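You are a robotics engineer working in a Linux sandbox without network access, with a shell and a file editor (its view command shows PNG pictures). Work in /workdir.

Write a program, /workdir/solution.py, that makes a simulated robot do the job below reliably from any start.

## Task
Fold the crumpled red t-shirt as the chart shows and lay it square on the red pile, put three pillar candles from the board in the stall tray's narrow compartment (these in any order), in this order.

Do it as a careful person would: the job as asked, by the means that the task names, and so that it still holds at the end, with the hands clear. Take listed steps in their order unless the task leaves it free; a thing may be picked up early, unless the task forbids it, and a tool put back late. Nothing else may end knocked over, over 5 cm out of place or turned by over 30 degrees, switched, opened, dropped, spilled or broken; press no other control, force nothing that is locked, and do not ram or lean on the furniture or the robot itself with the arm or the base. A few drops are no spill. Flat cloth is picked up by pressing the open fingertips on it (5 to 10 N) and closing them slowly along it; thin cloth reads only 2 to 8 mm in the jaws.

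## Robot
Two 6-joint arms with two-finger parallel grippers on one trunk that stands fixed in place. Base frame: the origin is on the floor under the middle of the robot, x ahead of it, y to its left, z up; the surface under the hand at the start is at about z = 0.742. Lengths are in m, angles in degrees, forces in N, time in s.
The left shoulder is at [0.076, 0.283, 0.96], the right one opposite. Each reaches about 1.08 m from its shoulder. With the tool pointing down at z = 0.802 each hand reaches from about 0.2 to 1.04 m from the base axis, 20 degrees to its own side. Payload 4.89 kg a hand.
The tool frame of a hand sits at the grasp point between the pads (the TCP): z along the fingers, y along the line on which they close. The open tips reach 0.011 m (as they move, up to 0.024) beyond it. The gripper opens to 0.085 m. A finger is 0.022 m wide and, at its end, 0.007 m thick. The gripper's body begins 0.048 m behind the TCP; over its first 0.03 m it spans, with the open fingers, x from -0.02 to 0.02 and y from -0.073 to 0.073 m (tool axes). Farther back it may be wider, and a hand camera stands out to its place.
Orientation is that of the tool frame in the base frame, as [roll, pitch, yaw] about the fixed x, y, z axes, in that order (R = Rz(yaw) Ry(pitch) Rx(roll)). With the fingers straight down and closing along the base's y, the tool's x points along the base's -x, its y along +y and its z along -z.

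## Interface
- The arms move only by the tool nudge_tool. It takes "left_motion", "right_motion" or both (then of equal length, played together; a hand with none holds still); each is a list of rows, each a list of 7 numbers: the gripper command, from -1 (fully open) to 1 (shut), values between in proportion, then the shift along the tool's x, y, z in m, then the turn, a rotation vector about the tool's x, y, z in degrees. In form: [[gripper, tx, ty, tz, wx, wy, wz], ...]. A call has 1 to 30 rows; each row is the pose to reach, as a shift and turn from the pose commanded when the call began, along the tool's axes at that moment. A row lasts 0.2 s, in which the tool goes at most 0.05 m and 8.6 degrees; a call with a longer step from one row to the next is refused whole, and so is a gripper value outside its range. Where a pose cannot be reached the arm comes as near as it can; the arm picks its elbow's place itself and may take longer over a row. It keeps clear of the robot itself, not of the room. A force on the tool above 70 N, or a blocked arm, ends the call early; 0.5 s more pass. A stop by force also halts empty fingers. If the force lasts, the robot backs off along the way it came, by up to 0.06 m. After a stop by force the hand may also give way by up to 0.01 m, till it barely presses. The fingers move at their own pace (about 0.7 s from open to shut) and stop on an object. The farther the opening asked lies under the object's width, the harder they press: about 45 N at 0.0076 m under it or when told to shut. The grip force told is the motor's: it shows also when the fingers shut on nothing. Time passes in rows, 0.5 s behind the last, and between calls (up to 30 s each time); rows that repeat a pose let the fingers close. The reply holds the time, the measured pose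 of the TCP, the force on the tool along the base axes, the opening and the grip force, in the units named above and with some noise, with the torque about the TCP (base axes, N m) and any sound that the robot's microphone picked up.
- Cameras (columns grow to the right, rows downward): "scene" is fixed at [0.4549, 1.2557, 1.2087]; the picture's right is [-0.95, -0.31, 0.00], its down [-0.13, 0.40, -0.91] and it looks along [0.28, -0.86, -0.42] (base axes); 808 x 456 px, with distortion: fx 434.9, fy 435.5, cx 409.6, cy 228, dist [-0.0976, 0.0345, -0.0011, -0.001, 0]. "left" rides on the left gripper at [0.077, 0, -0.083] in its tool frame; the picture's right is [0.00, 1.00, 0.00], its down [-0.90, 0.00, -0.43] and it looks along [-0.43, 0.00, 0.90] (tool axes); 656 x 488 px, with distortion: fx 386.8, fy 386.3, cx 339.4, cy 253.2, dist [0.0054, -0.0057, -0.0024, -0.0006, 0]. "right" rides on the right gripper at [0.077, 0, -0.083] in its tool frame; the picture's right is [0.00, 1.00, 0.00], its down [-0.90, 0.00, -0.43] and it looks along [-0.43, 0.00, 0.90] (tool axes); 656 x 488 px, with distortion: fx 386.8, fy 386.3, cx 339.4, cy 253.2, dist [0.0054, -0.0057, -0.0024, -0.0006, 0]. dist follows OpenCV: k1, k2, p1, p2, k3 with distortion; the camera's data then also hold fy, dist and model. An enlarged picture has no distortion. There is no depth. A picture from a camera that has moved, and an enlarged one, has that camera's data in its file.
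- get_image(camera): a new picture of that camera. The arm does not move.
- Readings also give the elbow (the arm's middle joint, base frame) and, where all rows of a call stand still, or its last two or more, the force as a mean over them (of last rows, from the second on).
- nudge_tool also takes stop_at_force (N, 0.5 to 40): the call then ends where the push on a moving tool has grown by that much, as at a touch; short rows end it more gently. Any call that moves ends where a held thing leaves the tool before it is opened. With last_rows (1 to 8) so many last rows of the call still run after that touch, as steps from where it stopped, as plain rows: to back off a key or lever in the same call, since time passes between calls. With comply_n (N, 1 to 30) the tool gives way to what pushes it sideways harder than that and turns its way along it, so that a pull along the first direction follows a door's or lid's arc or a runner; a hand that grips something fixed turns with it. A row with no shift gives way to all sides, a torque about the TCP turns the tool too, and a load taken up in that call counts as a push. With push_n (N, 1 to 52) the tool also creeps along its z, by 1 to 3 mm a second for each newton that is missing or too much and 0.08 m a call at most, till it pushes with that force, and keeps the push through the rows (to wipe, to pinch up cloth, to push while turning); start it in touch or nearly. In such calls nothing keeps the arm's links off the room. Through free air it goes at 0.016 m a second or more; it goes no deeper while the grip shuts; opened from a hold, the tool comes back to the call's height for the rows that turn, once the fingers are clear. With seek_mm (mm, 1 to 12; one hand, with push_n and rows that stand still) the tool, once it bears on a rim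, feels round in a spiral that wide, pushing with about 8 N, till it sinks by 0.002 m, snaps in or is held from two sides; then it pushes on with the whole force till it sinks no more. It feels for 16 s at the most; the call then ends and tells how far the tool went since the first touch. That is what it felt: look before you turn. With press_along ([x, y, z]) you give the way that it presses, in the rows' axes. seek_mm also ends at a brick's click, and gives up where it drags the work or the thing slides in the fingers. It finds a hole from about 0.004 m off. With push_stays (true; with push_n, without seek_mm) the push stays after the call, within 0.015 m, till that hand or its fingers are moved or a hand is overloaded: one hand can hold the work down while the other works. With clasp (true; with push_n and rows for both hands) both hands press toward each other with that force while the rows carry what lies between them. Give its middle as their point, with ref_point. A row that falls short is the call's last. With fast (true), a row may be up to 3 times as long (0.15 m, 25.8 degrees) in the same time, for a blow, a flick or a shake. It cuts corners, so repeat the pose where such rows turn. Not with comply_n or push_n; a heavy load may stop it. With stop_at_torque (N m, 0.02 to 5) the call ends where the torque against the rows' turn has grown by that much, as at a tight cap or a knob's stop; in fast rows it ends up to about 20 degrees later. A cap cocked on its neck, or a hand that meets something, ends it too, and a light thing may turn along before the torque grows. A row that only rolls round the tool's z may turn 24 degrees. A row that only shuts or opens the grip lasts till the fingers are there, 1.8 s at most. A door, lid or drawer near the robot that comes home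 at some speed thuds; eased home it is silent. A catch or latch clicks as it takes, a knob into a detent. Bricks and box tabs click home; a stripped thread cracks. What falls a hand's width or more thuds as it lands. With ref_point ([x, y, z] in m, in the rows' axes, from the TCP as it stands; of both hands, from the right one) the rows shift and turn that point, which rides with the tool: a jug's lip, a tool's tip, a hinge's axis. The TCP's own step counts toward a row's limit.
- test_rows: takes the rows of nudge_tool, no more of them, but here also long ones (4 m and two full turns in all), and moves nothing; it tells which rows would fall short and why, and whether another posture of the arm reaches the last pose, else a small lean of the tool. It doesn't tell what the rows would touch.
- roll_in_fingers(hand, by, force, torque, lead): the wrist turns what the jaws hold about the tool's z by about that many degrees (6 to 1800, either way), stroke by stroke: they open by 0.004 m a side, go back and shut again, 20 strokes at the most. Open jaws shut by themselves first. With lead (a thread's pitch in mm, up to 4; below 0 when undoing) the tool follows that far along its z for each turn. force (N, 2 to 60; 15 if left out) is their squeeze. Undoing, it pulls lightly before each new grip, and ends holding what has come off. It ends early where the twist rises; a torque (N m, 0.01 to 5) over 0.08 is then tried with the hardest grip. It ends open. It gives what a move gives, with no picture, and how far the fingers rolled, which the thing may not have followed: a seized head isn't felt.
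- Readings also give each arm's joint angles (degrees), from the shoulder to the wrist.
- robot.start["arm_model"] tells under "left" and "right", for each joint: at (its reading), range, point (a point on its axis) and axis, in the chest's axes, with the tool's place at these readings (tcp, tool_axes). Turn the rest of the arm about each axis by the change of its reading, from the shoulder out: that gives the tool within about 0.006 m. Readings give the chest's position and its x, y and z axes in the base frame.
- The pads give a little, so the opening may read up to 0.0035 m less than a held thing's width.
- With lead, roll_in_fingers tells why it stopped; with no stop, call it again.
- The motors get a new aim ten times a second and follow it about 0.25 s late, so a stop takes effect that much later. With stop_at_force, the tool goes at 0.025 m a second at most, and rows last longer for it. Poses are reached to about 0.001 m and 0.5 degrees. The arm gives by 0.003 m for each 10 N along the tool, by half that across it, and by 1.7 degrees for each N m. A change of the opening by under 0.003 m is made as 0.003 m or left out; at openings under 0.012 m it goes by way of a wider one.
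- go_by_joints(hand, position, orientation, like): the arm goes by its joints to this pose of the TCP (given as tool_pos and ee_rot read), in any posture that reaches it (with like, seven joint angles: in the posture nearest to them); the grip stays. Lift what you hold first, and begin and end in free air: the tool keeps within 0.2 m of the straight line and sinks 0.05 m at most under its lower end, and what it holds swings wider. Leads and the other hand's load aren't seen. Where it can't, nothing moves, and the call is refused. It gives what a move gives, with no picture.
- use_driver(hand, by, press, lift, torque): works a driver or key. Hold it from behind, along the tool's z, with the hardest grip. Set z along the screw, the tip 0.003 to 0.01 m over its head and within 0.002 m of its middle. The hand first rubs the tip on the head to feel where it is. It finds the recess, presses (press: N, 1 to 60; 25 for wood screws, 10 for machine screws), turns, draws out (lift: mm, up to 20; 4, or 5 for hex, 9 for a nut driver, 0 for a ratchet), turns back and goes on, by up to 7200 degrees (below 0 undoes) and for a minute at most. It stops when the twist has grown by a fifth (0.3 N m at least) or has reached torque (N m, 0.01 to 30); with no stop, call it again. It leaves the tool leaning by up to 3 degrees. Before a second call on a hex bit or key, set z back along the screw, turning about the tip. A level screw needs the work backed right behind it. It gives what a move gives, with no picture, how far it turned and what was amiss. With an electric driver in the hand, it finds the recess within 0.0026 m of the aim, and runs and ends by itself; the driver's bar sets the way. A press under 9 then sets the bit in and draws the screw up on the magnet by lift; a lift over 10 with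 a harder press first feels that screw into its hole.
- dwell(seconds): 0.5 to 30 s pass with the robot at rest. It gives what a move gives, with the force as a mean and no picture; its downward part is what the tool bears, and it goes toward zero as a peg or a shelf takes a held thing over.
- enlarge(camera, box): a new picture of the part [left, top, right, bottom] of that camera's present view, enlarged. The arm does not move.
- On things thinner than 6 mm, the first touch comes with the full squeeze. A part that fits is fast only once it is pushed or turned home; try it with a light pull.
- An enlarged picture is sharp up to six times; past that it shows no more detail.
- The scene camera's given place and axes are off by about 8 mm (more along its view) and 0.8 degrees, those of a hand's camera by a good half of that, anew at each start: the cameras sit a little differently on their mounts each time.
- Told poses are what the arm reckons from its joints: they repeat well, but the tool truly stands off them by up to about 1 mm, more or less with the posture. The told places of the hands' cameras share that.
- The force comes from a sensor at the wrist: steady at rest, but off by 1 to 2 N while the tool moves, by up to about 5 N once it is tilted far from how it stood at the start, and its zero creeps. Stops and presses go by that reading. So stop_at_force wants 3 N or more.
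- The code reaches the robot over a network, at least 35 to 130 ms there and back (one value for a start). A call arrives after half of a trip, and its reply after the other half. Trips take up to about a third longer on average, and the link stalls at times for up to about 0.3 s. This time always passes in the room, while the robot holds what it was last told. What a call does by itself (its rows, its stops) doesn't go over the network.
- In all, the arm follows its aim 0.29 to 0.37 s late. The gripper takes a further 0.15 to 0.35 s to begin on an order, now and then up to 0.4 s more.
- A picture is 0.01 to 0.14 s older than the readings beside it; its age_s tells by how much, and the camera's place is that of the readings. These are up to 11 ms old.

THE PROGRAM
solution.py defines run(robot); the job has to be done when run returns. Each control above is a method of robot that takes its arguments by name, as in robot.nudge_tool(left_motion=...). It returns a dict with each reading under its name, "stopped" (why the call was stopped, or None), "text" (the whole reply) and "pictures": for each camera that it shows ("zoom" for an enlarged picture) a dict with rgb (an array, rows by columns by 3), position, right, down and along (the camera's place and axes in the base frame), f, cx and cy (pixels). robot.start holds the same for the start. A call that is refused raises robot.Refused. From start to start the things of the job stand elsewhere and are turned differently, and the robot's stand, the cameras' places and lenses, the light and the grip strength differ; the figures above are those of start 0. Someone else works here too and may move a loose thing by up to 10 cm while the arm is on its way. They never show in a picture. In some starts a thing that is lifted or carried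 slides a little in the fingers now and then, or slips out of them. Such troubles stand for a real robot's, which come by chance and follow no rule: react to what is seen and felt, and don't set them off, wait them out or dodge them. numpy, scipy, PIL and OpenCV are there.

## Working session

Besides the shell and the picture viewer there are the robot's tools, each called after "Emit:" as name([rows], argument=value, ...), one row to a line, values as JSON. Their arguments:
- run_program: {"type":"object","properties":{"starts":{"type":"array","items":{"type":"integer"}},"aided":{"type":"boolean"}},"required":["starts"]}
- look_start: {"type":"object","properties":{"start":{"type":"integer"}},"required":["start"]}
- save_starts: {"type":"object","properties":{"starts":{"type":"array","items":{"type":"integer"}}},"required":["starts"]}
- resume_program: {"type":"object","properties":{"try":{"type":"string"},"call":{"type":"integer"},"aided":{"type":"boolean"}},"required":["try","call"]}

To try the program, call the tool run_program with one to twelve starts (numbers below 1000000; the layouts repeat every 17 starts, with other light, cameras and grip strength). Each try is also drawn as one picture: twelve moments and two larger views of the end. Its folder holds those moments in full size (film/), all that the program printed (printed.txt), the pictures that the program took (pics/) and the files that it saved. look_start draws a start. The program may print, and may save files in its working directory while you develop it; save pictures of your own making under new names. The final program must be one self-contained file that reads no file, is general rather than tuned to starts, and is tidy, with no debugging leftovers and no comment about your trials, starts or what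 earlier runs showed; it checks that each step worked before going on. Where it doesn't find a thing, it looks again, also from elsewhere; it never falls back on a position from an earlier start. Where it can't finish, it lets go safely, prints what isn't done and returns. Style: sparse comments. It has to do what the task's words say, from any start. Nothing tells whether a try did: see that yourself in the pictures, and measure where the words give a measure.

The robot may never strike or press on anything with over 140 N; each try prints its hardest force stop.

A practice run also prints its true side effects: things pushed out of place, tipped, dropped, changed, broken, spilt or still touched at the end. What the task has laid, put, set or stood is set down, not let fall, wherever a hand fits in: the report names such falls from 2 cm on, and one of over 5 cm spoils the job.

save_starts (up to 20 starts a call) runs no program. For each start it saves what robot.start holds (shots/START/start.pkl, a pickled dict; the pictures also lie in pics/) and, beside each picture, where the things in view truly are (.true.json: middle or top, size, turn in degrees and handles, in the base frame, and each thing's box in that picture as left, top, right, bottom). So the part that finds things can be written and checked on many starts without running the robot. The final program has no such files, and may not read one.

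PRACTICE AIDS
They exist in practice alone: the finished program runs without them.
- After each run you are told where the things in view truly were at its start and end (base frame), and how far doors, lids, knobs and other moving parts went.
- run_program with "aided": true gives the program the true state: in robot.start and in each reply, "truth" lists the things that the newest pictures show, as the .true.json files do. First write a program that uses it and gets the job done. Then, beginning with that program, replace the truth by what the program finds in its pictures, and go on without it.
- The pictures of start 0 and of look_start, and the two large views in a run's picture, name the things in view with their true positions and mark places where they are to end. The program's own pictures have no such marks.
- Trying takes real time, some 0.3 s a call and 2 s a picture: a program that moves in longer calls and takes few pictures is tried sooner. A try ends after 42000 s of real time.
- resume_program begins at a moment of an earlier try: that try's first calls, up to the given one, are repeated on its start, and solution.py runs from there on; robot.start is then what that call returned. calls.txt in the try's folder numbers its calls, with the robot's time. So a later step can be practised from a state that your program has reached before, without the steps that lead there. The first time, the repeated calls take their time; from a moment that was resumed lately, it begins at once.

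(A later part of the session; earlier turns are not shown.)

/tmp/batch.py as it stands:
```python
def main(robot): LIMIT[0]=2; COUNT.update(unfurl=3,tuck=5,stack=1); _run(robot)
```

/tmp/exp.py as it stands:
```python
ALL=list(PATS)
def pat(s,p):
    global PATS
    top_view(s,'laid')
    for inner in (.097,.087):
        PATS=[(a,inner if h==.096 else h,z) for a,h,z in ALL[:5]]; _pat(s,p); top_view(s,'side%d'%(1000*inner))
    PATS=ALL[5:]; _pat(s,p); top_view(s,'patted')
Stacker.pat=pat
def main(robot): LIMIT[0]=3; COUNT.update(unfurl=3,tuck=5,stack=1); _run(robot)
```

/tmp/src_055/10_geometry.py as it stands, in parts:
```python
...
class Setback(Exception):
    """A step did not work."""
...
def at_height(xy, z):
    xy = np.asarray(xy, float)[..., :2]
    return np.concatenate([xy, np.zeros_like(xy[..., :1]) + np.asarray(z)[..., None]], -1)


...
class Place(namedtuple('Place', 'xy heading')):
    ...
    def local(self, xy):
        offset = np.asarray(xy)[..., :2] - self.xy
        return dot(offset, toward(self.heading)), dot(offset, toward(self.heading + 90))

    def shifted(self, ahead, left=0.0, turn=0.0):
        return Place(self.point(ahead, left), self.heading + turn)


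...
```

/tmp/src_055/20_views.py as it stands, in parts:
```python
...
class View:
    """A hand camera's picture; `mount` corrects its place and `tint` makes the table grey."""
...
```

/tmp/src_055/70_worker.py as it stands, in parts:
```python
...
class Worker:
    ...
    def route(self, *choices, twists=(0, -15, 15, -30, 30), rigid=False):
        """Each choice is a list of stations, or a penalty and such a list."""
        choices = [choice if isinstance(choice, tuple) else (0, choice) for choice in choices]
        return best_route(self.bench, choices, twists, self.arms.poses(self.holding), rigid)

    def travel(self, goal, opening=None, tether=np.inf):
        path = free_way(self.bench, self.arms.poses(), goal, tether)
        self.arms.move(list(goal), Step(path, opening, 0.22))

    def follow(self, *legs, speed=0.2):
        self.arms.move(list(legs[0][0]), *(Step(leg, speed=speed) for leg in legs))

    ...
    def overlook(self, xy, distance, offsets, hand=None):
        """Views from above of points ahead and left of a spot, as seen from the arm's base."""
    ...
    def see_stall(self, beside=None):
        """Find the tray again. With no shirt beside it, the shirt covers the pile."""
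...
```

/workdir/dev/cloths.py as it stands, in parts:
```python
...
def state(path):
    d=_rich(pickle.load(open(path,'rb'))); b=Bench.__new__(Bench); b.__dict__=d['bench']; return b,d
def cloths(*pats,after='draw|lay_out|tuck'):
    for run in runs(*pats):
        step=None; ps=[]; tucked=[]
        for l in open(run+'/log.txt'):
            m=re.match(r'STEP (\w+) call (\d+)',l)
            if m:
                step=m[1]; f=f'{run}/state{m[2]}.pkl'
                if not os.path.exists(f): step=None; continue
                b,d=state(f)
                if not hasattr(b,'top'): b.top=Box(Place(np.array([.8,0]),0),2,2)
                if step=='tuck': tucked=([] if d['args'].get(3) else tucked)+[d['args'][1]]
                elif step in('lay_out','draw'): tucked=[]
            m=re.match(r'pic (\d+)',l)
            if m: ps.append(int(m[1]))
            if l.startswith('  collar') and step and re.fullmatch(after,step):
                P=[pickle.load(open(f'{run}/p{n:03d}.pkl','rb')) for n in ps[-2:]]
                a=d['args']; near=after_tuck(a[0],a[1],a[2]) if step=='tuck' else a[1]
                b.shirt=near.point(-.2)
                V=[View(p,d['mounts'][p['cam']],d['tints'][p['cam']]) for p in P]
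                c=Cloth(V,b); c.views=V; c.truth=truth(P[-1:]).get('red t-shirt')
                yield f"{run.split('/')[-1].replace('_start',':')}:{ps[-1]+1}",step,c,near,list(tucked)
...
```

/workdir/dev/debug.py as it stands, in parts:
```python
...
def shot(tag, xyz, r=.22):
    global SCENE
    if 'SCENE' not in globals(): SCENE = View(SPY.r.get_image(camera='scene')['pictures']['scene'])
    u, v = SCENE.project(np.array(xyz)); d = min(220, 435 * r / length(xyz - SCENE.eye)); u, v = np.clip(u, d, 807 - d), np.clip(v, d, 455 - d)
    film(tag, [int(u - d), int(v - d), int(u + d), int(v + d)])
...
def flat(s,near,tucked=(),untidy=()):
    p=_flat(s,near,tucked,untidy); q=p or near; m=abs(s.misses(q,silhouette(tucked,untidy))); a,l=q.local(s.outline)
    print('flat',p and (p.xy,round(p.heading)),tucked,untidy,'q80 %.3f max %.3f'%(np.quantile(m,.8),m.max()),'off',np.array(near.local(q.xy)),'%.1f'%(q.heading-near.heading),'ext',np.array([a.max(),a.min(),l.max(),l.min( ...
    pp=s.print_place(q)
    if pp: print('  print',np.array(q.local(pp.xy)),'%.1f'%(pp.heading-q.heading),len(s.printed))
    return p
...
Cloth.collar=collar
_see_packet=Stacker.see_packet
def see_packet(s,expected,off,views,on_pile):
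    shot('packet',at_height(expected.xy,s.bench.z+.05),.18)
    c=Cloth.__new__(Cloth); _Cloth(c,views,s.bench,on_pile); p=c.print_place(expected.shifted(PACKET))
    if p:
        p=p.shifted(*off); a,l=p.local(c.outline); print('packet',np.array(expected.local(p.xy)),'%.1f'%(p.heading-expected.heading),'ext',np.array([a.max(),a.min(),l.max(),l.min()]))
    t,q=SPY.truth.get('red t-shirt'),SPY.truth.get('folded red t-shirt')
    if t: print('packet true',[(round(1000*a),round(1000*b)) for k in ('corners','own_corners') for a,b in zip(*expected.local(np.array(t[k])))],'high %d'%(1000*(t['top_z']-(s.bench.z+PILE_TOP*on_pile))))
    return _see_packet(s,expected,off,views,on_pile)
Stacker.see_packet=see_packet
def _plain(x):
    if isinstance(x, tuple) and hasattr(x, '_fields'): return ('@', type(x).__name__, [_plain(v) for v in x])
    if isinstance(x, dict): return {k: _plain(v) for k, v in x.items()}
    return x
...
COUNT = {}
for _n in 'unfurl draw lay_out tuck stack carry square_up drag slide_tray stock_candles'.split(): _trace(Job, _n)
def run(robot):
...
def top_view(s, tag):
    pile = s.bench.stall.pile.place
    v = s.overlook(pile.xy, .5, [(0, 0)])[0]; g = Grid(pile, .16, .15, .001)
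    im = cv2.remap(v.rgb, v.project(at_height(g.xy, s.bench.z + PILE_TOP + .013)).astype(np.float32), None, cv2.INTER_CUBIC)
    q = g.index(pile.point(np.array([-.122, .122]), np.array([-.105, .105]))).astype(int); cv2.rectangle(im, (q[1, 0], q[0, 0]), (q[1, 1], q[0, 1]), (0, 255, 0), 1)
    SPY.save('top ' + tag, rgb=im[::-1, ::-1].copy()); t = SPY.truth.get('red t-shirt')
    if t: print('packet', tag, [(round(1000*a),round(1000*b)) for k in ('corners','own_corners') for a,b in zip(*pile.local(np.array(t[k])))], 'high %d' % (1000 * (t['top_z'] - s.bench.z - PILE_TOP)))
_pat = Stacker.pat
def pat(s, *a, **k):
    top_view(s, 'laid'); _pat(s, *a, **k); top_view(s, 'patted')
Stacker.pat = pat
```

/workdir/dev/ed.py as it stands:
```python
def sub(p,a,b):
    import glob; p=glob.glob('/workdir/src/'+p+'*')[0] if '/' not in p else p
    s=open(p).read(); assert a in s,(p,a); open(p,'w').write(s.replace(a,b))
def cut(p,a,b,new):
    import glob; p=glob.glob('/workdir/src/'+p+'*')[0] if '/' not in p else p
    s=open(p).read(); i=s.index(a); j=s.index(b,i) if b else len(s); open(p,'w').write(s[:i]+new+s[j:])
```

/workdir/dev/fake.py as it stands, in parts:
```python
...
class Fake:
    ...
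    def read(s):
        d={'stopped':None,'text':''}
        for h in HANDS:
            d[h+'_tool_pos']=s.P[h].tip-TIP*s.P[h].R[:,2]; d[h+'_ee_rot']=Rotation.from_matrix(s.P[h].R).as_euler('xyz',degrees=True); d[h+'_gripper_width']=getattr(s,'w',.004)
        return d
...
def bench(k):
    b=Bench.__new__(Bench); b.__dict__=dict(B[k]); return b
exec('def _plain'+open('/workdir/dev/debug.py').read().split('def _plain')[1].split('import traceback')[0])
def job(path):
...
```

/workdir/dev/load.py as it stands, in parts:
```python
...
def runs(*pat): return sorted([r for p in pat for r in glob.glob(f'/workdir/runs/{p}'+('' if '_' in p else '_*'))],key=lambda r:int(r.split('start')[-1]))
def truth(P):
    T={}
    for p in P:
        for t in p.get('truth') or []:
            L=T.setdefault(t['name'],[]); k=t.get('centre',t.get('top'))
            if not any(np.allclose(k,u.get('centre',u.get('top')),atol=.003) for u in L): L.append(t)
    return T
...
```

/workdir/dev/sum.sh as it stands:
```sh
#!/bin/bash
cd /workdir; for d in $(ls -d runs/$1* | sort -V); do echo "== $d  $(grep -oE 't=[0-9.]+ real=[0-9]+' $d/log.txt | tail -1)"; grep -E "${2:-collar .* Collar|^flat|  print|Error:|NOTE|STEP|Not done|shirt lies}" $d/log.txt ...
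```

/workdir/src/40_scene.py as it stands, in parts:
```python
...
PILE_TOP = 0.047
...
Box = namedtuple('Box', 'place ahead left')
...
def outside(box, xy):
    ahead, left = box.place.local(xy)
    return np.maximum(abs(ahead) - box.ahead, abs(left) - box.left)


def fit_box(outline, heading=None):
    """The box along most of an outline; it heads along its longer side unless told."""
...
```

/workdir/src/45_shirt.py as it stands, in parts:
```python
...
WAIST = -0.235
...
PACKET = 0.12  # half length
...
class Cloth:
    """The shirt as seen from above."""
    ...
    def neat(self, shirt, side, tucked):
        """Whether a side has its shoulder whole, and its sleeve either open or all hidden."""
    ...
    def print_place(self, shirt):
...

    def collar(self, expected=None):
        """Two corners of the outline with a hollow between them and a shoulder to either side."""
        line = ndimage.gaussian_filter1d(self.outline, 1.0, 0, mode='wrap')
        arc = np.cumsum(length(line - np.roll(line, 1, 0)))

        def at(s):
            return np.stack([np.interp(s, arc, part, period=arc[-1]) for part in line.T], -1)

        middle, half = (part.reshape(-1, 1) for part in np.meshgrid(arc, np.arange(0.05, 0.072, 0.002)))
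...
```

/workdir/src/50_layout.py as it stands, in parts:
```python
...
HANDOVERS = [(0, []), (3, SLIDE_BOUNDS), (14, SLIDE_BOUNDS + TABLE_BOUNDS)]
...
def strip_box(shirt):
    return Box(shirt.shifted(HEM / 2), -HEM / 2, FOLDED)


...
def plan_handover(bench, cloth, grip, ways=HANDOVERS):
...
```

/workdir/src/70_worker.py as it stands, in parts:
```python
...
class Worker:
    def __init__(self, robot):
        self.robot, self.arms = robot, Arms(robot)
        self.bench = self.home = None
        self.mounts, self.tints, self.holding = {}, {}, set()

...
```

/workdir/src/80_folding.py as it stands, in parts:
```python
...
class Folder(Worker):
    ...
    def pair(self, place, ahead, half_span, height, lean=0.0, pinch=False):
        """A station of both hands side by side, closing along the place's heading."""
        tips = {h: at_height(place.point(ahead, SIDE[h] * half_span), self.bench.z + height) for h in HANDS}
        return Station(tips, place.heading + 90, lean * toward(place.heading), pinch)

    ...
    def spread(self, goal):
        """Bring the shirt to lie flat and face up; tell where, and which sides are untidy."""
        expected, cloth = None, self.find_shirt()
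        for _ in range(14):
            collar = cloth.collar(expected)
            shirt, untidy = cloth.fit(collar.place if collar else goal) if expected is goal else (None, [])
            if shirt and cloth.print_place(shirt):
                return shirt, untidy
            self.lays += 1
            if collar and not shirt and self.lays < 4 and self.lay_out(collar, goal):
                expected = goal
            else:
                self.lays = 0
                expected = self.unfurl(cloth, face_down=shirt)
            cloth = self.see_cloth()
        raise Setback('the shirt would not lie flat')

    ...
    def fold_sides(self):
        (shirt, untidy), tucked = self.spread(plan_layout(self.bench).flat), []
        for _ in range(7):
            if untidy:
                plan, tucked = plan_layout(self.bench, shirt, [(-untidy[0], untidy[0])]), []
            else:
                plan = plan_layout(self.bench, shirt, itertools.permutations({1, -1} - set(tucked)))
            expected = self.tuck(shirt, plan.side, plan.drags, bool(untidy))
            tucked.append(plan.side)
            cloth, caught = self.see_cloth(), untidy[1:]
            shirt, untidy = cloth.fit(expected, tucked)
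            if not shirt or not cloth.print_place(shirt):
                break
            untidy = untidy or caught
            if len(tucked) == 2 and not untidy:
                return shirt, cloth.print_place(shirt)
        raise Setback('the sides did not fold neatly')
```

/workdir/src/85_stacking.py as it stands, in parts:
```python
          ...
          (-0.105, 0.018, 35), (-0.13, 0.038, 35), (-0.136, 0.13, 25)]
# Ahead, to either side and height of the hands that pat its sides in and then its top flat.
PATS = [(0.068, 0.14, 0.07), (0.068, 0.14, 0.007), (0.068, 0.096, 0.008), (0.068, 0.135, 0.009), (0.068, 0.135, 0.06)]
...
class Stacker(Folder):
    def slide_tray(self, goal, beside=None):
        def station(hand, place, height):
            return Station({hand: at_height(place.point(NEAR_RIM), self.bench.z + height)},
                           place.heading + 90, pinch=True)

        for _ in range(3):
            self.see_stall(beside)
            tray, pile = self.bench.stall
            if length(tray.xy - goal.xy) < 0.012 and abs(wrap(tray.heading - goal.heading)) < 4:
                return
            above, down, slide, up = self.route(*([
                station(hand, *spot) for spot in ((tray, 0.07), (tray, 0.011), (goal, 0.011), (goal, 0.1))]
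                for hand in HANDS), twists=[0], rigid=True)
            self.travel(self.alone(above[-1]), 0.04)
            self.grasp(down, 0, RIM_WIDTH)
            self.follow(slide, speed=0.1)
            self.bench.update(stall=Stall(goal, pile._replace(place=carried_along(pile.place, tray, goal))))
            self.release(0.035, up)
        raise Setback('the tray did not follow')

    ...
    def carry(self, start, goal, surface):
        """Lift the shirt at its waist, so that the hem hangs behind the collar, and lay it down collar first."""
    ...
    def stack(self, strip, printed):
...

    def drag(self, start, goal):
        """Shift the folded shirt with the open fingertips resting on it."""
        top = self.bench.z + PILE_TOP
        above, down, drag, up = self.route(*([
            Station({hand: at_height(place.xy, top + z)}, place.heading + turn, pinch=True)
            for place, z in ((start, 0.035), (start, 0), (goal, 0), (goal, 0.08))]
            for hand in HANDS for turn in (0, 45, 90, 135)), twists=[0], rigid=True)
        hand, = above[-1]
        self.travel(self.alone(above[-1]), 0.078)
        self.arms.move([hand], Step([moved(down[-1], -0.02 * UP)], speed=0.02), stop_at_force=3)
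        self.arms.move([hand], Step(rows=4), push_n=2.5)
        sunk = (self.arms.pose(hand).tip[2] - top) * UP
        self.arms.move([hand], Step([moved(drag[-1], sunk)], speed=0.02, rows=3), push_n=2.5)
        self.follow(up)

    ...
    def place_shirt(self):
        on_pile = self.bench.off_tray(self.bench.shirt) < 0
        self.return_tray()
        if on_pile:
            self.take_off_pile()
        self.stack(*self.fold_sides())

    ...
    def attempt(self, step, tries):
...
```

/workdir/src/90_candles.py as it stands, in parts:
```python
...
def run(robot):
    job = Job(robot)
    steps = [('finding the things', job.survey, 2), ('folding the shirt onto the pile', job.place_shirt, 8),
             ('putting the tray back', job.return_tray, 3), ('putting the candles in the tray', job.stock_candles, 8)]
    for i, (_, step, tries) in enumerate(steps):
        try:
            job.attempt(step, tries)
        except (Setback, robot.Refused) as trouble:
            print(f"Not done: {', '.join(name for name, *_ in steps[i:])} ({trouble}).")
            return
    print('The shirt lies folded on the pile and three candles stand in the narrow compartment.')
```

View /tmp/a.png

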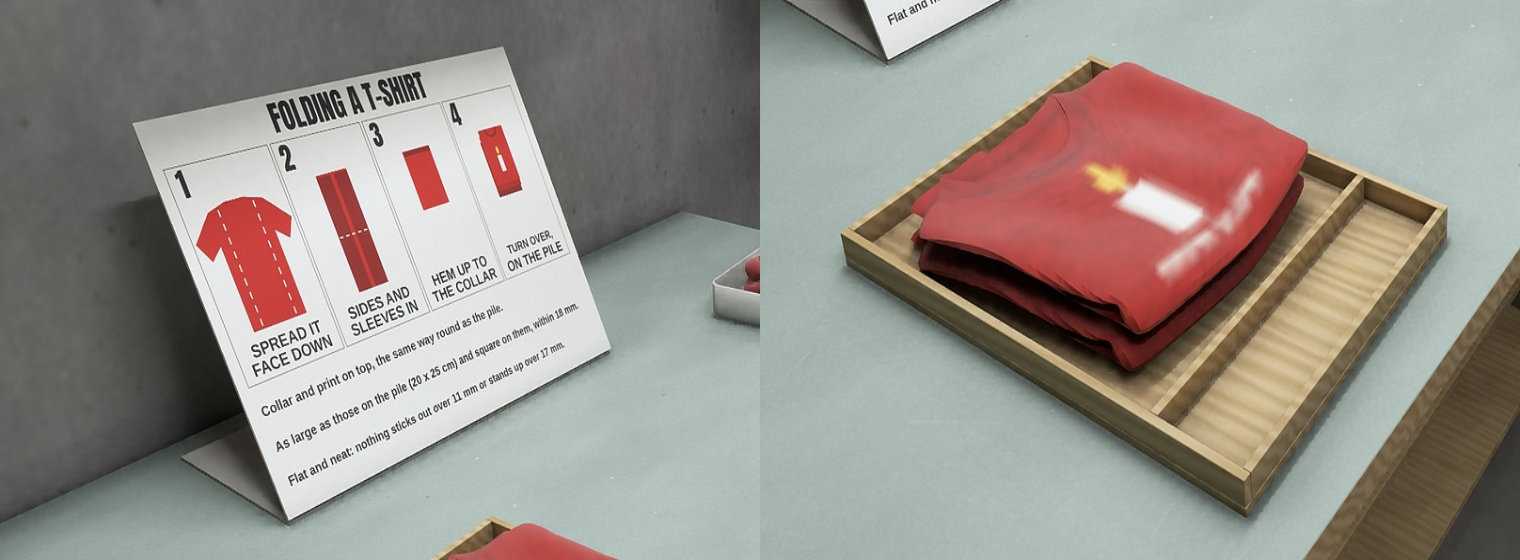

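```bash
cd /workdir && cat dev/widths.py; python3 dev/widths.py 066 067; for r in 066 067; do W=200 dev/sum.sh $r '^flat .*\[-?1(, -?1)?\] \[|STEP tuck' | sed -E 's/Place\(.*\)//'; done
```

```text
exec(open('/workdir/dev/cloths.py').read())
for run in sorted(runs(*sys.argv[1:])):
    L=open(run+'/log.txt').read(); steps=[(m[1],int(m[2]),m.start()) for m in re.finditer(r'STEP (\w+) call (\d+)',L)]
    for (a,ca,ia),(b_,cb,ib) in zip(steps,steps[1:]):
        if a!='tuck' or b_ not in('tuck','stack'): continue
        _,da=state(f'{run}/state{ca}.pkl'); b,d=state(f'{run}/state{cb}.pkl')
        P=[pickle.load(open(f'{run}/p{int(n):03d}.pkl','rb')) for n in re.findall(r'pic (\d+) (?:left|right)',L[ia:ib])[-2:]]
        c=Cloth([View(p,d['mounts'][p['cam']],d['tints'][p['cam']]) for p in P],b); s=d['args'][0]; A,Lf=s.local(c.outline); side=da['args'][1]
        w=lambda k:[int(1000*(k*Lf)[abs(A-x)<.006].max()) for x in (-.04,-.1,-.17,-.235,-.3,-.38,-.45)]
        print(run[14:],'side',side,'drags',(1000*da['args'][2]).round(),'high',int(da['args'][3]),'this',w(side),*(['other',w(-side),'sum',np.add(w(1),w(-1))] if b_=='stack' else []))
066_start173 side 1 drags [9. 0.] high 0 this [98, 94, 90, 88, 88, 97, 101]
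066_start173 side -1 drags [15. 14.] high 0 this [93, 91, 83, 81, 82, 84, 93] other [84, 85, 82, 81, 81, 88, 91] sum [177 176 165 162 163 172 184]
066_start177 side -1 drags [0. 0.] high 1 this [98, 90, 83, 78, 81, 89, 98]
066_start177 side 1 drags [0. 0.] high 0 this [92, 89, 86, 85, 87, 89, 93] other [89, 85, 81, 84, 85, 91, 95] sum [181 174 167 169 172 180 188]
066_start179 side -1 drags [9. 6.] high 1 this [95, 91, 89, 90, 90, 93, 97]
066_start179 side 1 drags [0. 0.] high 0 this [96, 95, 90, 89, 90, 93, 96] other [90, 96, 95, 94, 93, 93, 96] sum [186 191 185 183 183 186 192]
066_start182 side -1 drags [5. 0.] high 1 this [96, 91, 86, 86, 87, 87, 95]
066_start182 side 1 drags [26. 31.] high 0 this [97, 95, 89, 88, 88, 90, 99] other [94, 96, 95, 94, 93, 94, 94] sum [191 191 184 182 181 184 193]
067_start172 side -1 drags [25.  0.] high 0 this [96, 92, 88, 87, 87, 89, 98]
067_start172 side 1 drags [0. 1.] high 0 this [97, 99, 93, 90, 88, 95, 101] other [97, 96, 93, 93, 95, 93, 89] sum [194 195 186 183 183 188 190]
067_start176 side -1 drags [51. 44.] high 1 this [97, 84, 74, 67, 60, 51, 44]
067_start176 side 1 drags [17. 25.] high 1 this [98, 95, 91, 90, 90, 90, 93]
067_start176 side -1 drags [0. 0.] high 0 this [93, 91, 88, 88, 90, 92, 95] other [90, 86, 87, 89, 90, 93, 95] sum [183 177 175 177 180 185 190]
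== runs/066_start173  t=406.9 real=2085
STEP tuck call 56 t=147.1  1 False
flat (([0.871, 0.13 ]), 13) [1] [] q80 0.007 max 0.014 off [ 0.004 -0.011] -0.0 ext [ 0.005 -0.483  0.102 -0.246] [1, 1]
STEP tuck call 67 t=182.1  -1 False
flat (([0.885, 0.094]), 14) [1, -1] [] q80 0.013 max 0.016 off [0.005 0.007] 0.3 ext [-0.    -0.489  0.093 -0.094] [1, 1]
== runs/066_start177  t=420.2 real=2057
STEP tuck call 55 t=146.2  -1 True
flat (([ 0.843, -0.025]), 4) [-1] [] q80 0.007 max 0.017 off [0.016 0.006] -0.5 ext [-0.005 -0.479  0.266 -0.101] [1, 1]
STEP tuck call 66 t=186.5  1 False
flat (([ 0.845, -0.003]), 4) [-1, 1] [] q80 0.008 max 0.014 off [ 0.003 -0.009] 0.3 ext [-0.004 -0.482  0.094 -0.095] [1, 1]
== runs/066_start179  t=405.4 real=2187
STEP tuck call 56 t=153.9  -1 True
flat (([ 0.994, -0.276]), -12) [-1] [] q80 0.008 max 0.020 off [0.006 0.01 ] 0.0 ext [-0.    -0.494  0.262 -0.098] [1, 1]
STEP tuck call 67 t=192.2  1 False
flat (([ 1.001, -0.26 ]), -11) [-1, 1] [] q80 0.006 max 0.021 off [ 0.004 -0.013] 0.3 ext [-0.001 -0.497  0.1   -0.097] [1, 1]
== runs/066_start182  t=519.2 real=3031
STEP tuck call 105 t=287.6  -1 True
flat (([ 0.827, -0.035]), 2) [-1] [] q80 0.010 max 0.016 off [0.003 0.012] 1.2 ext [-0.001 -0.486  0.26  -0.097] [1, 1]
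STEP tuck call 116 t=325.5  1 False
flat (([0.828, 0.012]), 2) [-1, 1] [] q80 0.007 max 0.016 off [ 0.003 -0.009] 0.9 ext [-0.002 -0.49   0.101 -0.096] [1, 1]
== runs/067_start172  t=464.0 real=2071
STEP tuck call 56 t=155.0  -1 False
flat (([ 1.026, -0.249]), -6) [-1] [] q80 0.006 max 0.009 off [0.008 0.006] -0.1 ext [-0.001 -0.476  0.251 -0.102] [1, 1]
STEP tuck call 67 t=196.8  1 False
flat (([ 1.039, -0.216]), -4) [-1, 1] [] q80 0.005 max 0.007 off [0.01  0.004] 2.2 ext [-0.003 -0.48   0.103 -0.097] [1, 1]
== runs/067_start176  t=479.9 real=2288
STEP tuck call 59 t=157.1  -1 True
flat None [-1] [] q80 0.011 max 0.057 off [0. 0.] 0.0 ext [ 0.007 -0.487  0.252 -0.109] [1, 1]
flat (([ 0.898, -0.158]), -17) [-1] [-1] q80 0.006 max 0.015 off [ 0.006 -0.008] 6.0 ext [-0.003 -0.489  0.273 -0.099] [1, 1]
STEP tuck call 70 t=201.9  1 True
flat (([ 0.91 , -0.122]), -19) [1] [] q80 0.009 max 0.017 off [ 0.001 -0.008] -0.1 ext [ 0.003 -0.489  0.099 -0.238] [1, 1]
STEP tuck call 81 t=243.1  -1 False
flat (([ 0.908, -0.141]), -18) [1, -1] [] q80 0.007 max 0.018 off [0.004 0.011] 1.1 ext [-0.    -0.491  0.096 -0.096] [1, 1]
== runs/067_start184  t=281.0 real=2035
== runs/067_start186  t=351.6 real=2460
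```

```bash
cd /workdir && cat > dev/packets.py <<'E'
exec(open('/workdir/dev/cloths.py').read())
def packets(*pats):
    for run in runs(*pats):
        b=None
        for l in open(run+'/log.txt'):
            m=re.match(r'STEP (square_up|drag) call (\d+)',l)
            if m: b,d=state(f'{run}/state{m[2]}.pkl')
            m=re.match(r'pic (\d+) (left|right) .*square_up',l)
            if m and b is not None and hasattr(b,'top'):
                p=pickle.load(open(f'{run}/p{int(m[1]):03d}.pkl','rb')); V=[View(p,d['mounts'][p['cam']],d['tints'][p['cam']])]
                c=Cloth(V,b,True); c.views=V
                yield f"{run.split('/')[-1].replace('_start',':')}:{m[1]}",c,b.stall.pile
E
cat > /tmp/p.py <<'E'
exec(open('/workdir/dev/packets.py').read())
for n,c,pile in packets(*sys.argv[1:]):
    box=fit_box(c.outline,pile.place.heading); A=np.array(box.place.local(c.outline)); lo,hi=A.min(1),A.max(1); mid=box.place.shifted(*(lo+hi)/2)
    pr=c.print_place(mid.shifted(PACKET)); r=lambda x:np.round(1000*np.array(x)).astype(int)
    print(n,'box',r([2*box.ahead,2*box.left]),'at',r(pile.place.local(box.place.xy)),'%.1f'%(box.place.heading-pile.place.heading),'ext',r(hi-lo),'at',r(pile.place.local(mid.xy)),'out',r(outside(box,c.outline).max()),'print',pr and (r(mid.local(pr.xy)),round(pr.heading-mid.heading)))
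E
python3 /tmp/p.py 055 059 062 066 067 | sed 's/array//g'
```

```text
055:123:49 box [232 211] at [-9  3] 0.5 ext [248 224] at [-3  4] out 14 print (([-57,  -1]), 3)
055:123:51 box [226 212] at [-5  1] 1.4 ext [242 223] at [0 2] out 13 print (([-49,  -2]), -2)
055:128:27 box [241 225] at [-6 -2] -0.6 ext [258 251] at [-1 -1] out 14 print (([-66,  -7]), 3)
059:137:31 box [234 213] at [-9 -5] 1.9 ext [247 233] at [-5 -4] out 11 print (([-59,   1]), -3)
059:137:34 box [230 213] at [-8 -2] 3.2 ext [241 233] at [-5 -2] out 10 print (([-53,   3]), -3)
059:137:37 box [229 214] at [-8 -2] 3.2 ext [238 233] at [-6 -3] out 10 print (([-51,   4]), -3)
059:141:39 box [234 210] at [-8  4] 3.4 ext [250 220] at [-5  5] out 11 print (([-52,  -5]), -1)
059:141:42 box [229 208] at [-9 -1] 1.8 ext [245 218] at [-6  0] out 12 print (([-47,  -7]), -1)
059:141:45 box [228 208] at [-9 -2] 2.0 ext [243 217] at [-6  0] out 11 print (([-47,  -7]), -2)
062:154:37 box [238 210] at [-7  3] 2.3 ext [246 222] at [-6  5] out 8 print (([-48,   2]), -3)
062:154:40 box [233 209] at [-3  4] 2.7 ext [240 222] at [-3  4] out 7 print (([-40,   3]), -3)
067:172:31 box [230 207] at [-6  4] -0.9 ext [244 230] at [-2  9] out 16 print (([-50,  -9]), -2)
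067:172:33 box [231 202] at [-6  3] -0.6 ext [244 224] at [-3  6] out 15 print (([-49,  -6]), -2)
067:172:35 box [231 199] at [-5  2] -0.1 ext [243 218] at [-4  5] out 12 print (([-49,  -3]), -3)
067:172:37 box [230 205] at [-6  1] -1.1 ext [241 222] at [-5  6] out 14 print (([-48,  -7]), -2)
067:172:39 box [230 205] at [-6  1] -1.0 ext [241 222] at [-4  6] out 14 print (([-47,  -7]), -3)
067:172:42 box [227 207] at [-5  4] 0.8 ext [238 221] at [-2  8] out 11 print (([-48,  -5]), 0)
066:173:31 box [236 200] at [-2  2] 0.8 ext [254 226] at [3 6] out 16 print (([-59,  -2]), -4)
066:173:33 box [239 200] at [-1  2] 0.8 ext [253 217] at [3 3] out 12 print (([-60,   1]), -5)
066:173:35 box [238 202] at [-2  3] -0.0 ext [254 218] at [3 4] out 13 print (([-61,  -2]), -5)
066:173:38 box [236 202] at [1 3] 1.2 ext [250 215] at [6 3] out 13 print (([-58,   2]), -5)
067:176:34 box [239 195] at [-4  0] 0.0 ext [251 205] at [0 1] out 10 print (([-62,  -1]), 0)
067:176:36 box [239 194] at [-4  0] 0.2 ext [251 202] at [0 1] out 10 print (([-61,  -1]), 0)
067:176:38 box [238 192] at [-5 -1] 0.4 ext [250 200] at [-1  0] out 10 print (([-61,   0]), 0)
067:176:40 box [238 195] at [-5  1] 0.2 ext [248 202] at [-1  1] out 8 print (([-61,   0]), 0)
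067:176:42 box [240 196] at [-6  0] 0.4 ext [250 203] at [-2  0] out 9 print (([-60,   1]), -1)
066:177:31 box [232 199] at [-5 -4] 2.0 ext [248 220] at [-1 -6] out 13 print (([-52,   7]), -1)
066:177:33 box [233 198] at [-5 -3] 0.7 ext [248 217] at [ 0 -5] out 12 print (([-53,   3]), 0)
066:177:35 box [233 198] at [-5 -3] 1.0 ext [248 217] at [-1 -5] out 12 print (([-52,   4]), 0)
066:179:29 box [235 214] at [-5  9] 1.7 ext [253 237] at [ 0 18] out 20 print (([-57, -17]), -3)
066:179:31 box [236 211] at [-8 -4] 1.5 ext [254 233] at [-5  4] out 19 print (([-56, -17]), -4)
066:179:33 box [237 211] at [-9 -4] 1.5 ext [255 233] at [-6  4] out 18 print (([-55, -16]), -4)
066:179:36 box [233 209] at [-7 -1] 2.2 ext [247 230] at [-4  5] out 17 print (([-49,  -9]), 0)
066:182:40 box [238 207] at [-3 -2] 1.1 ext [250 230] at [ 0 -4] out 14 print (([-59,   4]), -4)
066:182:42 box [239 204] at [-3 -3] 0.4 ext [250 224] at [ 1 -4] out 10 print (([-61,   2]), -4)
066:182:44 box [240 205] at [-4 -3] 0.3 ext [251 224] at [ 0 -3] out 10 print (([-59,   1]), -4)
066:182:47 box [238 205] at [-3 -4] 0.4 ext [249 223] at [ 0 -4] out 10 print (([-57,   3]), -3)
```

```bash
cd /workdir && cat > /tmp/e.py <<'E'
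exec(open('/workdir/dev/ed.py').read())
cut('85',"# Ahead, to either side and height of the hands that pat","    def slide_tray",'''# Ahead, to either side and height of the hands that pat its sides in and its top flat.
SIDE_PAT = [(0.068, 0.14, 0.07), (0.068, 0.14, 0.007), (0.068, 0.087, 0.008), (0.068, 0.135, 0.009), (0.068, 0.135, 0.06)]
TOP_PATS = [(ahead, 0.068, height) for ahead in (0.07, 0, -0.08) for height in (0.06, 0.011, 0.06)]


class Stacker(Folder):
    def __init__(self, robot):
        super().__init__(robot)
        self.home, self.leeway = None, 0.0

''')
sub('70',"self.bench = self.home = None\n        self.mounts, self.tints, self.holding = {}, {}, set()","self.bench, self.mounts, self.tints, self.holding = None, {}, {}, set()")
cut('85',"    def see_packet","    def drag",'''    def stack(self, strip):
        box, waist = strip_box(strip), strip.shifted(WAIST)
        self.see_stall(box)
        plan = plan_handover(self.bench, box, 0)
        if plan.rest:
            self.carry(waist, plan.rest, 0)
            box, fault = Cloth(self.overlook(plan.rest.xy, 0.5, [(0, 0)]), self.bench).packet(plan.rest.heading)
            if fault > self.leeway + 0.012:
                raise Setback('the folded shirt is not neat')
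            waist = box.place.shifted(0.02 - box.ahead)
            plan = plan_handover(self.bench, box, 0.02 - box.ahead, HANDOVERS[:2])
        if plan.tray:
            self.home = self.home or self.bench.stall.tray
            self.attempt(lambda: self.slide_tray(plan.tray, box), 3)
        self.carry(waist, self.bench.stall.pile.place, PILE_TOP)
        self.attempt(self.square_up, 2)

    def square_up(self):
        for pats in (SIDE_PAT + TOP_PATS, SIDE_PAT):
            self.pat(pats)
            if self.centre_packet() < self.leeway:
                return
        self.leeway += 0.001
        raise Setback('the folded shirt is not neat')

    def centre_packet(self):
        """Bring it square onto the pile; tell how far it is from neat."""
        for tolerance in (0.012, 0.014, 0.016):
            cloth, pile = Cloth([self.see_stall()], self.bench, on_pile=True), self.bench.stall.pile.place
            (packet, _, _), fault = cloth.packet(pile.heading)
            if max(map(abs, pile.local(packet.xy))) + PACKET * abs(np.radians(packet.heading - pile.heading)) < tolerance:
                return fault
            self.drag(packet, pile)
        raise Setback('the shirt is not square on the pile')

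    def pat(self, pats):
        pile = self.bench.stall.pile.place
        above, *legs = self.route([self.pair(pile, ahead, half, PILE_TOP + z) for ahead, half, z in pats], twists=[0])
        self.travel(above[-1], 0.05)
        self.follow(*legs, speed=0.06)

''')
sub('85',"self.stack(*self.fold_sides())","self.stack(self.fold_sides())")
sub('80',"return shirt, cloth.print_place(shirt)","return shirt")
sub('45',"    def collar(self, expected=None):",'''    def packet(self, heading):
        """The box around the folded shirt, and by how much it misses being neat."""
        edges = fit_box(self.outline, heading)
        low, high = np.quantile(edges.place.local(self.outline), [0, 1], 1)
        box = Box(edges.place.shifted(*(high + low) / 2), *(high - low) / 2)
        printed = self.print_place(box.place.shifted(box.ahead))
        if not printed or abs(printed.heading - box.place.heading) > 12:
            raise Setback('the print is not on top')
        ahead, left = box.place.local(printed.xy)
        return box, max(outside(edges, self.outline).max() - 0.016, abs(2 * box.left - 0.205) - 0.02,
                        abs(2 * box.ahead - 0.248) - 0.018, abs(left) - 0.014, abs(ahead + 0.055) - 0.02)

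    def collar(self, expected=None):''')
sub('90',"job.place_shirt, 8","job.place_shirt, 12")
cut('/workdir/dev/debug.py',"_see_packet=Stacker.see_packet","def _plain",'''_packet=Cloth.packet
def packet(c,heading):
    pile=c.bench.stall.pile.place; r=lambda x:np.round(1000*np.array(x)).astype(int)
    shot('packet',at_height(c.middle,c.bench.z+.05),.18)
    box,fault=_packet(c,heading); e=fit_box(c.outline,heading); pr=c.print_place(box.place.shifted(box.ahead))
    print('packet box',r([2*e.ahead,2*e.left]),'ext',r([2*box.ahead,2*box.left]),'at',r(pile.local(box.place.xy)),'%.1f'%(box.place.heading-heading),'out',r(outside(e,c.outline).max()),'print',r(box.place.local(pr.xy)),round(pr.heading-box.place.heading),'fault',r(fault))
    t=SPY.truth.get('red t-shirt')
    if t: print('packet true',[(round(1000*a),round(1000*b)) for k in ('corners','own_corners') for a,b in zip(*pile.local(np.array(t[k])))],'high %d'%(1000*(t['top_z']-(c.bench.z+PILE_TOP))))
    return box,fault
Cloth.packet=packet
''')
sub('/workdir/dev/debug.py',"    top_view(s, 'laid'); _pat(s, *a, **k); top_view(s, 'patted')","    _pat(s, *a, **k); top_view(s, 'patted')")
sub('/workdir/dev/debug.py',"slide_tray stock_candles","slide_tray take_off_pile stock_candles")
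E
python3 /tmp/e.py; cat > /tmp/p.py <<'E'
exec(open('/workdir/dev/packets.py').read())
for n,c,pile in packets(*sys.argv[1:]):
    b,f=c.packet(pile.place.heading); p=pile.place
    print(n,round(1000*f),round(1000*(max(map(abs,p.local(b.place.xy)))+PACKET*abs(np.radians(b.place.heading-p.heading)))),end=' | ')
E
python3 /tmp/p.py 055 059 062 066 067; cat dev/build.sh; cat /tmp/t3.py
```

```text
055:123:49 -1 5 | 055:123:51 -2 5 | 055:128:27 26 3 | 059:137:31 8 9 | 059:137:34 8 11 | 059:137:37 8 13 | 059:141:39 -5 13 | 059:141:42 -4 10 | 059:141:45 -5 10 | 062:154:37 -3 11 | 062:154:40 -3 10 | 067:172:31 5 11 | 067:172:33 -1 8 | 067:172:35 -4 5 | 067:172:37 -2 9 | 067:172:39 -2 8 | 067:172:42 -4 10 | 066:173:31 1 7 | 066:173:33 -4 5 | 066:173:35 -3 4 | 066:173:38 -3 9 | 067:176:34 -6 1 | 067:176:36 -6 2 | 067:176:38 -6 2 | 067:176:40 -8 2 | 067:176:42 -7 3 | 066:177:31 -3 10 | 066:177:33 -4 6 | 066:177:35 -4 7 | 066:179:29 12 21 | 066:179:31 8 8 | 066:179:33 8 9 | 066:179:36 5 10 | 066:182:40 5 7 | 066:182:42 -1 5 | 066:182:44 -1 4 | 066:182:47 -2 5 | #!/bin/sh
cd /workdir; cat src/*.py dev/debug.py /tmp/exp.py > solution.py; python3 -m py_compile solution.py
exec(open('/workdir/dev/fake.py').read())
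import traceback
PL=pickle.load(open('/tmp/plans2.pkl','rb'))
for k in map(int,sys.argv[1:] or B):
    b=bench(k); f=Job(Fake()); f.bench=b; f.look=lambda h:None; f.robot.w=.006; t0=time.time()
    L,L2,s,H=PL[k]; print(k,'%.1f %.1f %.1f'%(L.cost,L2.cost,H.cost),s.xy.round(2),round(s.heading),H.tray and (H.tray.xy.round(2),round(H.tray.heading)),H.rest and (H.rest.xy.round(2),round(H.rest.heading)))
    f.see_stall=lambda beside=None: f.overlook(b.stall.tray.xy,.56,[(0,0)]); f.see_packet=lambda e,*a: e
    try:
        assert f.lay_out(Collar(L.flat,L.flat.point(-.06,[.14,-.14]),mirrored(np.array([SHOULDER]))),L.flat)
        f.overlook(b.shirt,.6,[(-.14,0),(.12,0)]); q=f.tuck(L.flat,L.side,L.drags,True); f.overlook(b.shirt,.6,[(-.14,0),(.12,0)]); f.tuck(q,L2.side,L2.drags,False)
        f.stack(s,s.shifted(-.16)); p=b.stall.pile.place; f.drag(p.shifted(.01,.01,3),p); f.return_tray()
    except (Setback,AssertionError) as e: print('   FAIL',e,[(x.name,x.lineno) for x in traceback.extract_tb(e.__traceback__)])
```

```bash
cd /workdir && sed -i 's/f.see_packet=lambda e,\*a: e/f.centre_packet=lambda:-1/; s/f.stack(s,s.shifted(-.16))/f.stack(s)/' /tmp/t3.py && sed -i 's/^PL=/class Cloth:\n    def __init__(s,v,b): s.b=b\n    def packet(s,h): return Box(Place(s.b.shirt,h),.124,.105),-1\nPL=/' /tmp/t3.py && cat dev/fake.py && time python3 /tmp/t3.py 2>&1 | sed 's/array//g' | cut -c1-200; nproc
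```

```text
exec(open('/workdir/dev/load.py').read())
class Fake:
    class Refused(Exception): pass
    def __init__(s):
        s.P=dict(PARK); s.t=0; s.start=s.read()
    def read(s):
        d={'stopped':None,'text':''}
        for h in HANDS:
            d[h+'_tool_pos']=s.P[h].tip-TIP*s.P[h].R[:,2]; d[h+'_ee_rot']=Rotation.from_matrix(s.P[h].R).as_euler('xyz',degrees=True); d[h+'_gripper_width']=getattr(s,'w',.004)
        return d
    def nudge_tool(s,**kw):
        path=None
        for h in HANDS:
            if h+'_motion' in kw:
                rows=np.array(kw[h+'_motion']); p,R=s.P[h]; tcp=p-TIP*R[:,2]
                assert length(np.diff(np.vstack([[0,0,0],rows[:,1:4]]),axis=0)).max()<.05
                path=path or [dict(s.P) for _ in rows]
                for st,r in zip(path,rows):
                    R1=R@turned(r[4:]); st[h]=Pose(tcp+R@r[1:4]+TIP*R1[:,2],R1)
        s.P=path[-1]; s.t+=.2*len(path)+.5
        m=slack(None,path).min()
        if m<-.004: st=path[slack(None,path).argmin()]; print('   SLACK %.3f'%m,[(st[h].tip.round(2),posture(h,st[h]).round(2),arm_shape(h,st[h])[1]) for h in HANDS],sys._getframe(2).f_code.co_name,sys._getframe(3).f_code.co_name)
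        return s.read()
_route=best_route
def best_route(*a,**k):
    t0=time.time(); legs=_route(*a,**k)
    if 'V' in os.environ: print('  ',sys._getframe(2).f_code.co_name,'%.1fs'%(time.time()-t0),*[f"{h[0]}: {legs[1][-1][h].tip[:2].round(2)} yaw {bearing(legs[1][-1][h].R[:,1])-90:.0f} leans {[int(np.degrees(np.arccos(min(1,-l[-1][h].R[2,2])))+.5) for l in legs]}" for h in legs[0][0]])
    return legs
B=pickle.load(open('/tmp/benches.pkl','rb'))
def bench(k):
    b=Bench.__new__(Bench); b.__dict__=dict(B[k]); return b
exec('def _plain'+open('/workdir/dev/debug.py').read().split('def _plain')[1].split('import traceback')[0])
def job(path):
    f=Job(Fake()); d=restore(f,'/workdir/runs/'+path+'.pkl'); f.look=lambda h:None; return f,list(d.get('args',{}).values())
0 33.6 22.4 21.4 [0.97 0.31] -4 (([0.67, 0.5 ]), -33) (([0.87, 0.22]), -30)
   SLACK -0.014 [(([0.91, 0.38, 0.74]), ([ 6.07,  0.74,  0.05, -0.  ,  0.  , 10.21]), np.float64(0.06567019853703782)), (([0.53, 0.4 , 0.75]), ([  59.26,    0.79,   -0.  ,   14.49,  -26.56, -120.04]),
   SLACK -0.014 [(([0.91, 0.38, 0.74]), ([ 6.07,  0.74,  0.05, -0.  ,  0.  , 10.21]), np.float64(0.06567019853703782)), (([0.53, 0.4 , 0.75]), ([  59.26,    0.79,   -0.  ,   14.49,  -26.56, -120.04]),
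   SLACK -0.014 [(([0.91, 0.38, 0.74]), ([ 6.07,  0.74,  0.05, -0.  ,  0.  , 10.21]), np.float64(0.06567019853703782)), (([0.53, 0.4 , 0.75]), ([  59.26,    0.79,   -0.  ,   14.49,  -26.56, -120.04]),
   SLACK -0.064 [(([0.91, 0.34, 0.78]), ([ 3.53,  0.74,  0.09, -0.  ,  0.  ,  7.67]), np.float64(0.060207587091201664)), (([0.53, 0.37, 0.79]), ([  51.62,    0.73,    0.05,   18.19,   -2.7 , -124.68])
1 3.1 3.1 3.1 [0.88 0.05] 1 None None
2 6.2 4.4 3.8 [ 1.02 -0.22] -8 (([0.78, 0.1 ]), -13) None
3 2.3 1.7 1.5 [0.87 0.1 ] 10 None None
4 3.4 3.4 3.4 [ 0.87 -0.01] -17 (([0.64, 0.36]), -23) None
5 7.5 5.8 5.4 [ 0.9  -0.12] -47 (([0.86, 0.28]), -47) None
6 4.2 3.7 3.7 [ 0.87 -0.12] -32 (([0.79, 0.28]), -41) None
7 3.6 3.1 3.1 [ 0.84 -0.  ] 1 (([0.54, 0.28]), 6) None
8 20.1 18.0 17.5 [0.86 0.34] -5 (([0.56, 0.54]), -20) (([0.57, 0.28]), -20)
9 3.7 2.0 1.8 [ 0.98 -0.27] -14 None None
10 4.8 4.0 3.9 [ 0.9  -0.15] -35 (([0.82, 0.27]), -47) None
11 3.4 3.3 3.3 [ 0.85 -0.03] -17 (([0.62, 0.32]), -17) None
12 1.5 1.2 1.0 [ 0.83 -0.03] -7 None None
13 3.5 3.5 3.5 [0.87 0.06] 4 (([0.55, 0.32]), 7) None
14 17.5 11.2 5.1 [ 1.07 -0.17] -6 (([0.83, 0.14]), -14) None
15 5.0 2.3 1.7 [ 1.02 -0.2 ] -11 None None
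16 3.6 3.5 3.4 [0.82 0.04] 6 (([0.55, 0.29]), 11) None
2
real	6m38.348s
user	6m8.551s
sys	0m21.428s
```

```bash
cd /workdir && echo 'def main(robot): LIMIT[0]=3; COUNT.update(unfurl=4,tuck=6,stack=2); _run(robot)' > /tmp/batch.py && cp /tmp/batch.py /tmp/exp.py && dev/build.sh
```

```text
(no output)
```

Emit:
run_program(starts=[187,195,188,192], aided=true)

```text
start 187: the program ran to its end; ended at 575 s after 171 calls; force stops 0; side effects: none; picture: runs/068_start187/film.png
truly, at the start (base frame, m): red t-shirt middle [0.846, -0.015, 0.761], its own corners (two of the hem, then the upper outer ends) [[0.81, -0.088, 0.739], [0.754, 0.076, 0.739], [0.88, 0.045, 0.739], [0.856, -0.037, 0.739]], the middle of its top edge [0.882, 0.048, 0.74], 19% lying open; pillar candle middle [0.541, 0.056, 0.78], turned -43.0 degrees; stall tray's narrow compartment top [0.689, 0.737, 0.74], turned -102.0 degrees; pillar candle middle [0.59, 0.108, 0.78], turned -43.0 degrees; pillar candle middle [0.639, 0.161, 0.78], turned -43.0 degrees; board middle [0.583, 0.101, 0.738], turned -43.0 degrees; plastic tray middle [0.825, -0.025, 0.752], turned -98.0 degrees; folded red t-shirt middle [0.861, 0.702, 0.771], turned -101.0 degrees; stall tray middle [0.83, 0.708, 0.745], turned -102.0 degrees; folded red t-shirt middle [0.871, 0.703, 0.75], turned -102.0 degrees
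truly, at the end (base frame, m): red t-shirt middle [0.609, 0.428, 0.772], its own corners (two of the hem, then the upper outer ends) [[0.681, 0.482, 0.737], [0.616, 0.378, 0.735], [0.645, 0.353, 0.735], [0.627, 0.388, 0.777]], the middle of its top edge [0.695, 0.391, 0.746], 14% lying open; pillar candle middle [0.541, 0.056, 0.78], turned -43.0 degrees; stall tray's narrow compartment top [0.689, 0.737, 0.74], turned -102.0 degrees; pillar candle middle [0.59, 0.108, 0.78], turned -43.0 degrees; pillar candle middle [0.639, 0.161, 0.78], turned -43.0 degrees

start 195: the program ran to its end; ended at 360 s after 122 calls; force stops 0; side effects: none; picture: runs/068_start195/film.png
truly, at the start (base frame, m): red t-shirt middle [0.823, 0.08, 0.77], its own corners (two of the hem, then the upper outer ends) [[0.794, 0.004, 0.749], [0.724, 0.162, 0.749], [0.852, 0.143, 0.748], [0.835, 0.059, 0.748]], the middle of its top edge [0.854, 0.145, 0.749], 19% lying open; pillar candle middle [0.576, 0.126, 0.79], turned -56.0 degrees; stall tray's narrow compartment top [0.473, 0.814, 0.749], turned -98.0 degrees; pillar candle middle [0.456, 0.046, 0.79], turned -56.0 degrees; pillar candle middle [0.516, 0.086, 0.79], turned -56.0 degrees; board middle [0.508, 0.081, 0.748], turned -56.0 degrees; folded red t-shirt middle [0.647, 0.791, 0.78], turned -97.0 degrees; folded red t-shirt middle [0.653, 0.787, 0.759], turned -98.0 degrees; stall tray middle [0.616, 0.795, 0.754], turned -98.0 degrees; plastic tray middle [0.803, 0.068, 0.761], turned -93.0 degrees
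truly, at the end (base frame, m): red t-shirt middle [0.522, 0.498, 0.747], its own corners (two of the hem, then the upper outer ends) [[0.601, 0.581, 0.767], [0.379, 0.723, 0.666], [0.64, 0.63, 0.744], [0.554, 0.219, 0.762]], the middle of its top edge [0.683, 0.408, 0.746], 58% lying open; pillar candle middle [0.576, 0.126, 0.79], turned -56.0 degrees; stall tray's narrow compartment top [0.473, 0.814, 0.749], turned -98.0 degrees; pillar candle middle [0.456, 0.046, 0.79], turned -56.0 degrees; pillar candle middle [0.516, 0.086, 0.79], turned -56.0 degrees

start 188: the program ran to its end; ended at 537 s after 230 calls; force stops 0; side effects: none; picture: runs/068_start188/film.png
truly, at the start (base frame, m): red t-shirt middle [0.905, -0.288, 0.758], its own corners (two of the hem, then the upper outer ends) [[0.886, -0.367, 0.736], [0.795, -0.22, 0.737], [0.925, -0.222, 0.736], [0.92, -0.308, 0.736]], the middle of its top edge [0.926, -0.219, 0.737], 19% lying open; pillar candle middle [0.529, -0.227, 0.778], turned 27.0 degrees; stall tray's narrow compartment top [0.476, 0.395, 0.737], turned -85.0 degrees; pillar candle middle [0.562, -0.291, 0.778], turned 27.0 degrees; pillar candle middle [0.595, -0.355, 0.778], turned 27.0 degrees; board middle [0.566, -0.3, 0.736], turned 27.0 degrees; folded red t-shirt middle [0.65, 0.409, 0.768], turned -85.0 degrees; plastic tray middle [0.887, -0.303, 0.749], turned -85.0 degrees; folded red t-shirt middle [0.66, 0.415, 0.747], turned -86.0 degrees; stall tray middle [0.619, 0.407, 0.742], turned -85.0 degrees; folding chart middle [1.059, 0.063, 0.864], turned -105.0 degrees
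truly, at the end (base frame, m): red t-shirt middle [0.644, 0.4, 0.79], its own corners (two of the hem, then the upper outer ends) [[0.765, 0.45, 0.79], [0.77, 0.341, 0.794], [0.698, 0.403, 0.784], [0.704, 0.381, 0.792]], the middle of its top edge [0.749, 0.398, 0.785], 28% lying open; pillar candle middle [0.474, 0.47, 0.775], turned 98.0 degrees; stall tray's narrow compartment top [0.477, 0.397, 0.737], turned -87.0 degrees; pillar candle middle [0.478, 0.397, 0.775], turned 5.0 degrees; pillar candle middle [0.482, 0.3, 0.771], turned -153.0 degrees; stall tray middle [0.62, 0.405, 0.742], turned -87.0 degrees; folded red t-shirt middle [0.651, 0.406, 0.768], turned -86.0 degrees; folded red t-shirt middle [0.66, 0.41, 0.747], turned -87.0 degrees

start 192: the program ran to its end; ended at 783 s after 287 calls; force stops 0; side effects: none; picture: runs/068_start192/film.png
truly, at the start (base frame, m): red t-shirt middle [0.721, -0.372, 0.762], its own corners (two of the hem, then the upper outer ends) [[0.654, -0.418, 0.741], [0.685, -0.248, 0.741], [0.78, -0.336, 0.741], [0.719, -0.396, 0.741]], the middle of its top edge [0.783, -0.335, 0.741], 19% lying open; pillar candle middle [0.501, -0.076, 0.782], turned 95.0 degrees; stall tray's narrow compartment top [0.993, 0.524, 0.742], turned -141.0 degrees; pillar candle middle [0.573, -0.07, 0.782], turned 95.0 degrees; pillar candle middle [0.429, -0.083, 0.782], turned 95.0 degrees; plastic tray middle [0.697, -0.37, 0.754], turned -127.0 degrees; board middle [0.511, -0.075, 0.74], turned 95.0 degrees
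truly, at the end (base frame, m): red t-shirt middle [1.088, 0.391, 0.797], its own corners (two of the hem, then the upper outer ends) [[1.182, 0.331, 0.785], [1.11, 0.249, 0.783], [1.118, 0.339, 0.793], [1.106, 0.348, 0.807]], the middle of its top edge [1.162, 0.29, 0.786], 27% lying open; pillar candle middle [1.05, 0.571, 0.779], turned -130.0 degrees; stall tray's narrow compartment top [0.991, 0.525, 0.742], turned -141.0 degrees; pillar candle middle [0.988, 0.524, 0.779], turned 140.0 degrees; pillar candle middle [0.931, 0.478, 0.779], turned 140.0 degrees; tealight leaflet middle [0.553, -0.827, 1.248], turned -133.0 degrees; folded red t-shirt middle [1.1, 0.388, 0.773], turned -141.0 degrees; stall tray middle [1.081, 0.413, 0.747], turned -141.0 degrees
```

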